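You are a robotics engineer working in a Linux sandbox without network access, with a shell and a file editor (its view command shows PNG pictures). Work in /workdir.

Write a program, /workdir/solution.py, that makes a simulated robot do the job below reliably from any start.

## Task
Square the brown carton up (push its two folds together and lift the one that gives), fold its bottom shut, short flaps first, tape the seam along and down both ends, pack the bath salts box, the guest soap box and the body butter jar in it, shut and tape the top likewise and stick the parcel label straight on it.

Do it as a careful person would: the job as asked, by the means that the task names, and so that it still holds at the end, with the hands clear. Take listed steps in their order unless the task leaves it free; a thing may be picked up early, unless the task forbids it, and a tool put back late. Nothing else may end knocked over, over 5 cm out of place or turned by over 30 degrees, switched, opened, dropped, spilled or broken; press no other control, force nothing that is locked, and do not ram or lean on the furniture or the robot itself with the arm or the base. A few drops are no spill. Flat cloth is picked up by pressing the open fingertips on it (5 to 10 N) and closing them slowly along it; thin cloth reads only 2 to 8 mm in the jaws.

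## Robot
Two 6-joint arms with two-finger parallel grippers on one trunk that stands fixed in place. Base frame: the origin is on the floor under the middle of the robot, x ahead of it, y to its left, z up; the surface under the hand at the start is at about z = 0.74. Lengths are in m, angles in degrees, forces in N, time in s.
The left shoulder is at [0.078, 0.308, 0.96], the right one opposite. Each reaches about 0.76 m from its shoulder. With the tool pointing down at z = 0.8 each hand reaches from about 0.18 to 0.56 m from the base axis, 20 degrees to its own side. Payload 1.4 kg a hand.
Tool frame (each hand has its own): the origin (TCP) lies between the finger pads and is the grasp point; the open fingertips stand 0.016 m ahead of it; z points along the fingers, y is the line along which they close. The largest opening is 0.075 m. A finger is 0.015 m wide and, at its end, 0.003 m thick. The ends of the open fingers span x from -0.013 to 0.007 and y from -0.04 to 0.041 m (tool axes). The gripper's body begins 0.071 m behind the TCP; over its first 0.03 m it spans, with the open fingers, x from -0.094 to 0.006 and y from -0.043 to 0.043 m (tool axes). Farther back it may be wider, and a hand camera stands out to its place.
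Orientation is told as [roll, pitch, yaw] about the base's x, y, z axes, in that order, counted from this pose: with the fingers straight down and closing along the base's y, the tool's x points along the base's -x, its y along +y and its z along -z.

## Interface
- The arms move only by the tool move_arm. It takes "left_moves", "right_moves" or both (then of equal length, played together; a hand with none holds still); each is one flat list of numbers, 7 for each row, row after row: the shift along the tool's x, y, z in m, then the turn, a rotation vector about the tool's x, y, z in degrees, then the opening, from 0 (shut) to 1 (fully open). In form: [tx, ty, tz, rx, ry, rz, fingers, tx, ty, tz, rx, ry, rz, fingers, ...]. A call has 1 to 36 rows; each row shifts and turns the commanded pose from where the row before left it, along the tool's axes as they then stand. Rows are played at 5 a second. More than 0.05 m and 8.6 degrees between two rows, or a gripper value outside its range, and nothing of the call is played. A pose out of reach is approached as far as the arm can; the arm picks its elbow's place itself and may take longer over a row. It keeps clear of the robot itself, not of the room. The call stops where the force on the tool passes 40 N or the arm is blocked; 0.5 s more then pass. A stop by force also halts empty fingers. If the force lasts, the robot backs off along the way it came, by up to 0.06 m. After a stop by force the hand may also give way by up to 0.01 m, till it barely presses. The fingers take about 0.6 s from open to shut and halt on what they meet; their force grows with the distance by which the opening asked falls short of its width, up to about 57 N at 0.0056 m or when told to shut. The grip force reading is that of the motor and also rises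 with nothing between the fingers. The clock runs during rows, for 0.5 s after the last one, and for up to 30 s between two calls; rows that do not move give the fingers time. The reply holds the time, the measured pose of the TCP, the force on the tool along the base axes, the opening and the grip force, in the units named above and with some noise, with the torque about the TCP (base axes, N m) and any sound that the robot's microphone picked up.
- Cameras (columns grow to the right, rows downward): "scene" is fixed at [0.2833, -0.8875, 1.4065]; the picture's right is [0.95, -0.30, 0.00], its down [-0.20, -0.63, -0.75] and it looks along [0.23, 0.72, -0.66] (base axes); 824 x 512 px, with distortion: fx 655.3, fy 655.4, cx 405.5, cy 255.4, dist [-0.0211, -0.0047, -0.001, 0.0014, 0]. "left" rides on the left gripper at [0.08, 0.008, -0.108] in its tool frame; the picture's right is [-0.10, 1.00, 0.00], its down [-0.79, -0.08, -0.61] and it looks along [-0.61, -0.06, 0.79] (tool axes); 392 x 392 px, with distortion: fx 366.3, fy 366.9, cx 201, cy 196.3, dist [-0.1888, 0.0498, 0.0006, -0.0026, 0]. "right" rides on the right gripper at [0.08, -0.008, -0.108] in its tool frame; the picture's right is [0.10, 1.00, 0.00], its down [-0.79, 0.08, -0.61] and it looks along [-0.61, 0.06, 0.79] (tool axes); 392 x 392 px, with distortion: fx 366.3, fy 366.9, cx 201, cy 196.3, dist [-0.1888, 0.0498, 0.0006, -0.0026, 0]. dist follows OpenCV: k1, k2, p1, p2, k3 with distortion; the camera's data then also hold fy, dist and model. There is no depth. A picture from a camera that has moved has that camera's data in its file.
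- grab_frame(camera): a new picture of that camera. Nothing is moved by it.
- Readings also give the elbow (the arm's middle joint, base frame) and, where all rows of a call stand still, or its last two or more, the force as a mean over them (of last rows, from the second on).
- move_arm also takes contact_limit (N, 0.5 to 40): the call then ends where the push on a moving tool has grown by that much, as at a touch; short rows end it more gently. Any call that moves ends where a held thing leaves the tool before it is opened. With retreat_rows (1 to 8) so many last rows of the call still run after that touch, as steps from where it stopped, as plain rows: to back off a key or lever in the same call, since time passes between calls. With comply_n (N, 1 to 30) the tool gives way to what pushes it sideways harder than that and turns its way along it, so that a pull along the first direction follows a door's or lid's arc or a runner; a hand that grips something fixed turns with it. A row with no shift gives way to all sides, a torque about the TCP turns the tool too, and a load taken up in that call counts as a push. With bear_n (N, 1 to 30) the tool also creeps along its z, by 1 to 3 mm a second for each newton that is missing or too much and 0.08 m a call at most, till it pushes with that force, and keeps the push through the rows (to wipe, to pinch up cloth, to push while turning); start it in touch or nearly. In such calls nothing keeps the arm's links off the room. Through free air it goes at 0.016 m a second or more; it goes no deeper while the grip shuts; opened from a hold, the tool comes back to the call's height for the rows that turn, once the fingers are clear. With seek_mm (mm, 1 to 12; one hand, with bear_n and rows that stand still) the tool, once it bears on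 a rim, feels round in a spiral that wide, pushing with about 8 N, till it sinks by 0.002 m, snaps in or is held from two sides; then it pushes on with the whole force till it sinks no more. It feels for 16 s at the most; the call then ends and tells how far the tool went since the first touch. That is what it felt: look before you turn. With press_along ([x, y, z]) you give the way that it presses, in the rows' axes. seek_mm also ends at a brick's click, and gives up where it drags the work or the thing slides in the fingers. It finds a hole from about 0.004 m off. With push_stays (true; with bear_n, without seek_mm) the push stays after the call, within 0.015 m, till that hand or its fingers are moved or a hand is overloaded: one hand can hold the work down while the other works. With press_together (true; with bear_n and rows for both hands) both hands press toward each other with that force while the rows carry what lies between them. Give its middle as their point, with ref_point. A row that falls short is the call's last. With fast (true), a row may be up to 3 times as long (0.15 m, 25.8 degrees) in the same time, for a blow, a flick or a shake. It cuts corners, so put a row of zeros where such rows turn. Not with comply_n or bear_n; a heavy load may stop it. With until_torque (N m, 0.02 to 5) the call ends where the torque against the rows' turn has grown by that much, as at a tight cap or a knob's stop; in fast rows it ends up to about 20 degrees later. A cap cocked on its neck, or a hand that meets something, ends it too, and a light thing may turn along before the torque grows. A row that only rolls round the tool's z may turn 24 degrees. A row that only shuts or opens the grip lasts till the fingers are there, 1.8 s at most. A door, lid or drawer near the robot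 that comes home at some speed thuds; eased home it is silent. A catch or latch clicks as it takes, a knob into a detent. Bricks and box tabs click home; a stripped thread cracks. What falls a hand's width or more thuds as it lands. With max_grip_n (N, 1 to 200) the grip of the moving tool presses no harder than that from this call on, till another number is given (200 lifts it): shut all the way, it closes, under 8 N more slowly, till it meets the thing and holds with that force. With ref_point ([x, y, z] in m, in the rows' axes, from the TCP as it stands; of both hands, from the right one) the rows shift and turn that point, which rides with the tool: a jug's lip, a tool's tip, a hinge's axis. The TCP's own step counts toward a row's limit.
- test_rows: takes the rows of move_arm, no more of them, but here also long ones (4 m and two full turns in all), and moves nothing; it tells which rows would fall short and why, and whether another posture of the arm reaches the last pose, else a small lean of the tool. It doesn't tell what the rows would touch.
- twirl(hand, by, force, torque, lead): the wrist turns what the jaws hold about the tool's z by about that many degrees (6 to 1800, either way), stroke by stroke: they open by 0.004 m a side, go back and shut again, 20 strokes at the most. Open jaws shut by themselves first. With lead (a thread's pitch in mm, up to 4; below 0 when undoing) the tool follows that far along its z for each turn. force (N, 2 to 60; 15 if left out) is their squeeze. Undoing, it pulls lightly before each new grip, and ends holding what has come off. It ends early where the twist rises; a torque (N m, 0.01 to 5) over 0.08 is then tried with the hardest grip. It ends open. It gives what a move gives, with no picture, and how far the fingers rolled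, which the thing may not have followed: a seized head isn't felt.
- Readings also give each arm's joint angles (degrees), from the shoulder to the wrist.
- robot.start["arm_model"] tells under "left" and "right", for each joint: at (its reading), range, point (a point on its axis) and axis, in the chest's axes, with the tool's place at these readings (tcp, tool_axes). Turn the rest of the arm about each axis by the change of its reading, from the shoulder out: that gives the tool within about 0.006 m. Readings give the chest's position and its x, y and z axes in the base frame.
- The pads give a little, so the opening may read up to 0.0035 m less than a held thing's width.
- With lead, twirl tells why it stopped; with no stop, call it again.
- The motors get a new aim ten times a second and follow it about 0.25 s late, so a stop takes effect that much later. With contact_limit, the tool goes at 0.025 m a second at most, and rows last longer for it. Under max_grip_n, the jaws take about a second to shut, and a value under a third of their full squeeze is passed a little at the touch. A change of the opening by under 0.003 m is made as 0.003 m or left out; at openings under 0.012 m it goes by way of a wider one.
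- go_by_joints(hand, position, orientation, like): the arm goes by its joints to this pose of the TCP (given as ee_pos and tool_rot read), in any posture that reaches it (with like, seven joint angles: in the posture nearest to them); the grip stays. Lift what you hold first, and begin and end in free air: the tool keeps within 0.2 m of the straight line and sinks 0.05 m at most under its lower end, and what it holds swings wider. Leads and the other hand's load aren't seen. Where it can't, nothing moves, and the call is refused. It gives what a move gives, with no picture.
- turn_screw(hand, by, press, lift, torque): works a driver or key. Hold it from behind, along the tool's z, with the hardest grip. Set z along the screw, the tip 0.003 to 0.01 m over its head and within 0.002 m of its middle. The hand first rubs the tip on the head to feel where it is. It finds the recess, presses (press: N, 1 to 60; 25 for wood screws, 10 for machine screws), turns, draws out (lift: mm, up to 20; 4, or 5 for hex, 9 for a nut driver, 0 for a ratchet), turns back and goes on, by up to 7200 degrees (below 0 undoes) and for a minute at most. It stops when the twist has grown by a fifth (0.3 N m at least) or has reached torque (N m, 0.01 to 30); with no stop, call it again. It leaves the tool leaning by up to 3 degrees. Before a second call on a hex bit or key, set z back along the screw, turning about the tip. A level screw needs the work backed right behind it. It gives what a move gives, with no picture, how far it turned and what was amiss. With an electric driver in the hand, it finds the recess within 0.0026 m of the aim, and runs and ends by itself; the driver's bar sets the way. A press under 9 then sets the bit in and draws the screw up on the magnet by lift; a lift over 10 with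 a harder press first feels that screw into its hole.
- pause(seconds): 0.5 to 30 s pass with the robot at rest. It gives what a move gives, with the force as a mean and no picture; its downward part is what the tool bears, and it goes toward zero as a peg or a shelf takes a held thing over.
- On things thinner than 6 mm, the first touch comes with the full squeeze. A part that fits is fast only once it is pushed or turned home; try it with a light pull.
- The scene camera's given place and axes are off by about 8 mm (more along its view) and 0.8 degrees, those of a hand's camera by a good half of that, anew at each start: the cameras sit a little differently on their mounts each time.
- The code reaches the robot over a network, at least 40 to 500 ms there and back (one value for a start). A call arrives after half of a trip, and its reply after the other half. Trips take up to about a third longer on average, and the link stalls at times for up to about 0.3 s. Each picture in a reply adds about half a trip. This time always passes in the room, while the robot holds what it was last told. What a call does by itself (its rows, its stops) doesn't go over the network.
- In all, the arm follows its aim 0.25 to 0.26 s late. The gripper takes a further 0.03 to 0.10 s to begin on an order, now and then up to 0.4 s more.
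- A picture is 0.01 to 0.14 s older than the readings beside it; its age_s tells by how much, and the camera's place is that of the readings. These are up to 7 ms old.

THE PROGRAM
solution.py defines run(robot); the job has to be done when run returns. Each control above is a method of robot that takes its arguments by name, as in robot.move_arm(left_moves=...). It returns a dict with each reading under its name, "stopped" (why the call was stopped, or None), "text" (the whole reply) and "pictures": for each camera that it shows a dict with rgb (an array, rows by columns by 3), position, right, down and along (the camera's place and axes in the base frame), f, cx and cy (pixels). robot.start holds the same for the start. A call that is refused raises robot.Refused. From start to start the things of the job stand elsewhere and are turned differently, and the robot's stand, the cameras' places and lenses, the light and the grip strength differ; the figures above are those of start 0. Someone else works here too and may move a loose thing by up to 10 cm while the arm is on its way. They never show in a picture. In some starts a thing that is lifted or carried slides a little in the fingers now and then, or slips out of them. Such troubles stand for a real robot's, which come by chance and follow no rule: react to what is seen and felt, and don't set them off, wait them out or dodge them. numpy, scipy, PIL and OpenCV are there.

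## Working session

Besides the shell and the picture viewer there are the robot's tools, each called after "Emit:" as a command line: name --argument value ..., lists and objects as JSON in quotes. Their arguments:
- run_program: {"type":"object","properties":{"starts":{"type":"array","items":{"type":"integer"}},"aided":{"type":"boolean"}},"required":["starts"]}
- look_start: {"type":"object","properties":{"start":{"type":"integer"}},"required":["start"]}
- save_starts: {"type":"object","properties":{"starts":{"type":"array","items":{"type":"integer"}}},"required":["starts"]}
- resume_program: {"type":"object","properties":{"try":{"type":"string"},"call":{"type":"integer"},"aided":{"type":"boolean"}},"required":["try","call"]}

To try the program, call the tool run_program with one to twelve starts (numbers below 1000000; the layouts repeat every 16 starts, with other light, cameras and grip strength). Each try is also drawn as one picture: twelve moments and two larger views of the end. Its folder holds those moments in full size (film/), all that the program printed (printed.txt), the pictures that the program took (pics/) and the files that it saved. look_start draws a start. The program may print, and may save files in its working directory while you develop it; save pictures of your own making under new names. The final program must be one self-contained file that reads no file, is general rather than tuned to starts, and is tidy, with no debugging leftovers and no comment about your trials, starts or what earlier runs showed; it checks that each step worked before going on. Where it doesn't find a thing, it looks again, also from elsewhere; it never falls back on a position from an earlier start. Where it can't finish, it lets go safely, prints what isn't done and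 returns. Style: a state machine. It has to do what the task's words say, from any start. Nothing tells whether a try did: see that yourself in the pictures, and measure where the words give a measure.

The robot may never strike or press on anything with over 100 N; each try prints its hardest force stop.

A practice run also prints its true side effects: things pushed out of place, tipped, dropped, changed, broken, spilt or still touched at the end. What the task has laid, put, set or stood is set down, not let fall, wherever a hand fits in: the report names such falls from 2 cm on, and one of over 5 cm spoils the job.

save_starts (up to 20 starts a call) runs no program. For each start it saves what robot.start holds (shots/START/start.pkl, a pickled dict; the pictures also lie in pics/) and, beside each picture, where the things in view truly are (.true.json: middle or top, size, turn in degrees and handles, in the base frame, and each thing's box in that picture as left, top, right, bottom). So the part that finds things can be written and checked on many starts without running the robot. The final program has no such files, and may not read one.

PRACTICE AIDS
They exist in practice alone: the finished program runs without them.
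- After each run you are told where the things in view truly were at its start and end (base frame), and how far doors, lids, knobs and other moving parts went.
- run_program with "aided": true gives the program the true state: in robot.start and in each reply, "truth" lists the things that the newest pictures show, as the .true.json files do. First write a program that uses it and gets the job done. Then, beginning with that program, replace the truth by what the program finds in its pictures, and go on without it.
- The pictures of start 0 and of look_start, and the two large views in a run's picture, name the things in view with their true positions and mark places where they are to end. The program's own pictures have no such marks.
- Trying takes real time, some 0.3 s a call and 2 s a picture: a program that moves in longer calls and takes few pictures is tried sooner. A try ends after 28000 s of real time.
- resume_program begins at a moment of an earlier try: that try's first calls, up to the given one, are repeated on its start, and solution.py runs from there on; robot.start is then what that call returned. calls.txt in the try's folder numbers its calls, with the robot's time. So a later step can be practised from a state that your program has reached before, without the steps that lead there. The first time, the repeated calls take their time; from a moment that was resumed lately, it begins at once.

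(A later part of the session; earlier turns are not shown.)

View /workdir/v/a.png

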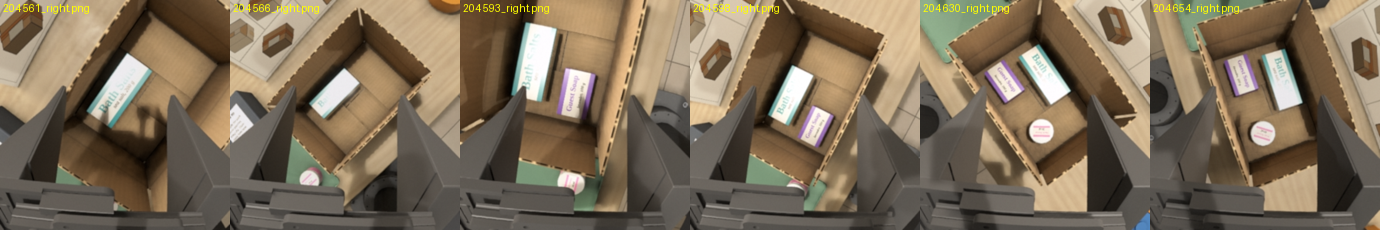

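View /workdir/runs/137_start201/film.png

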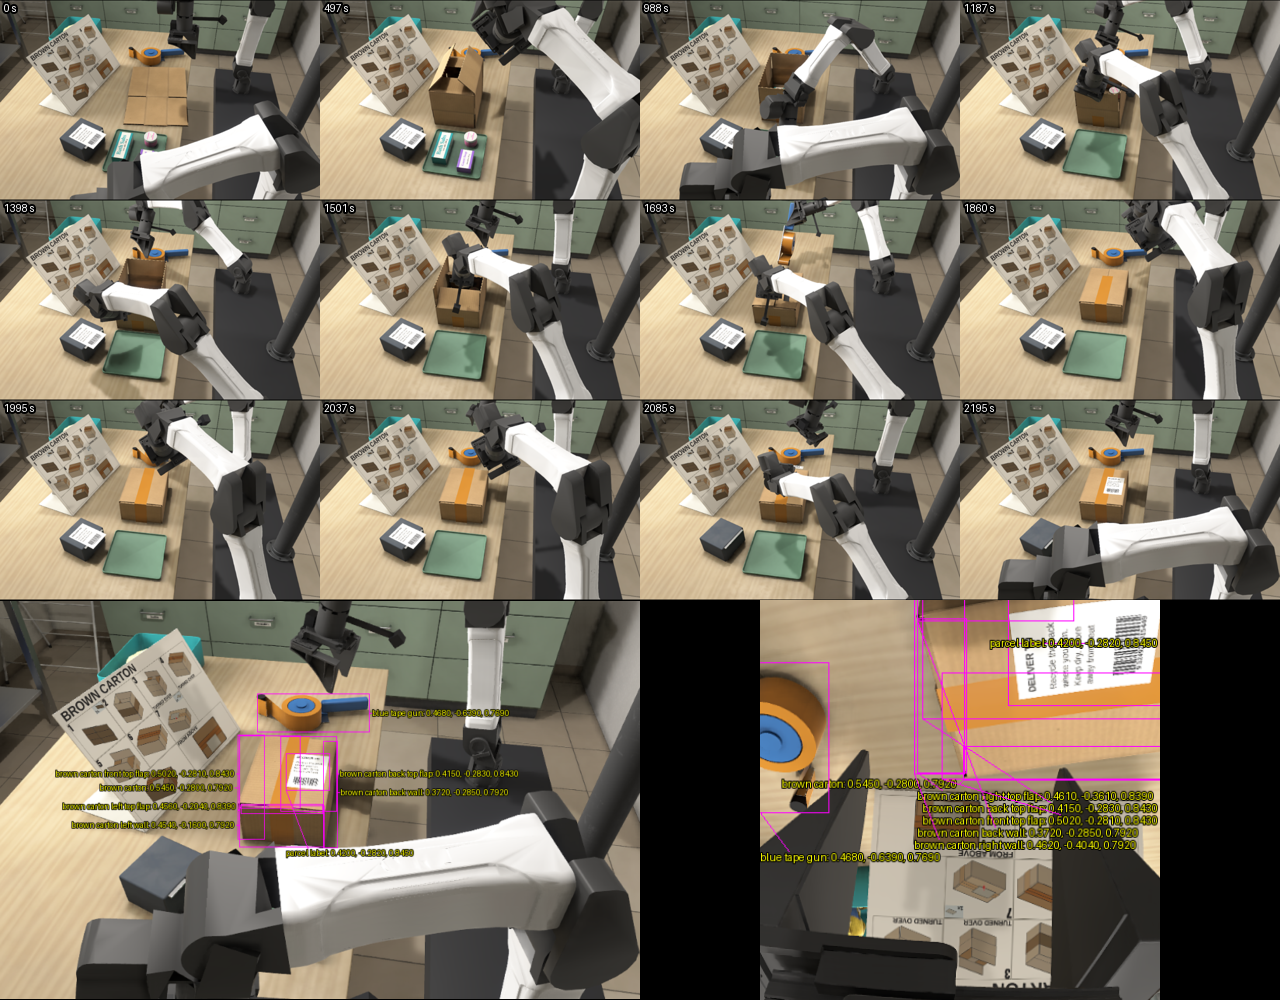

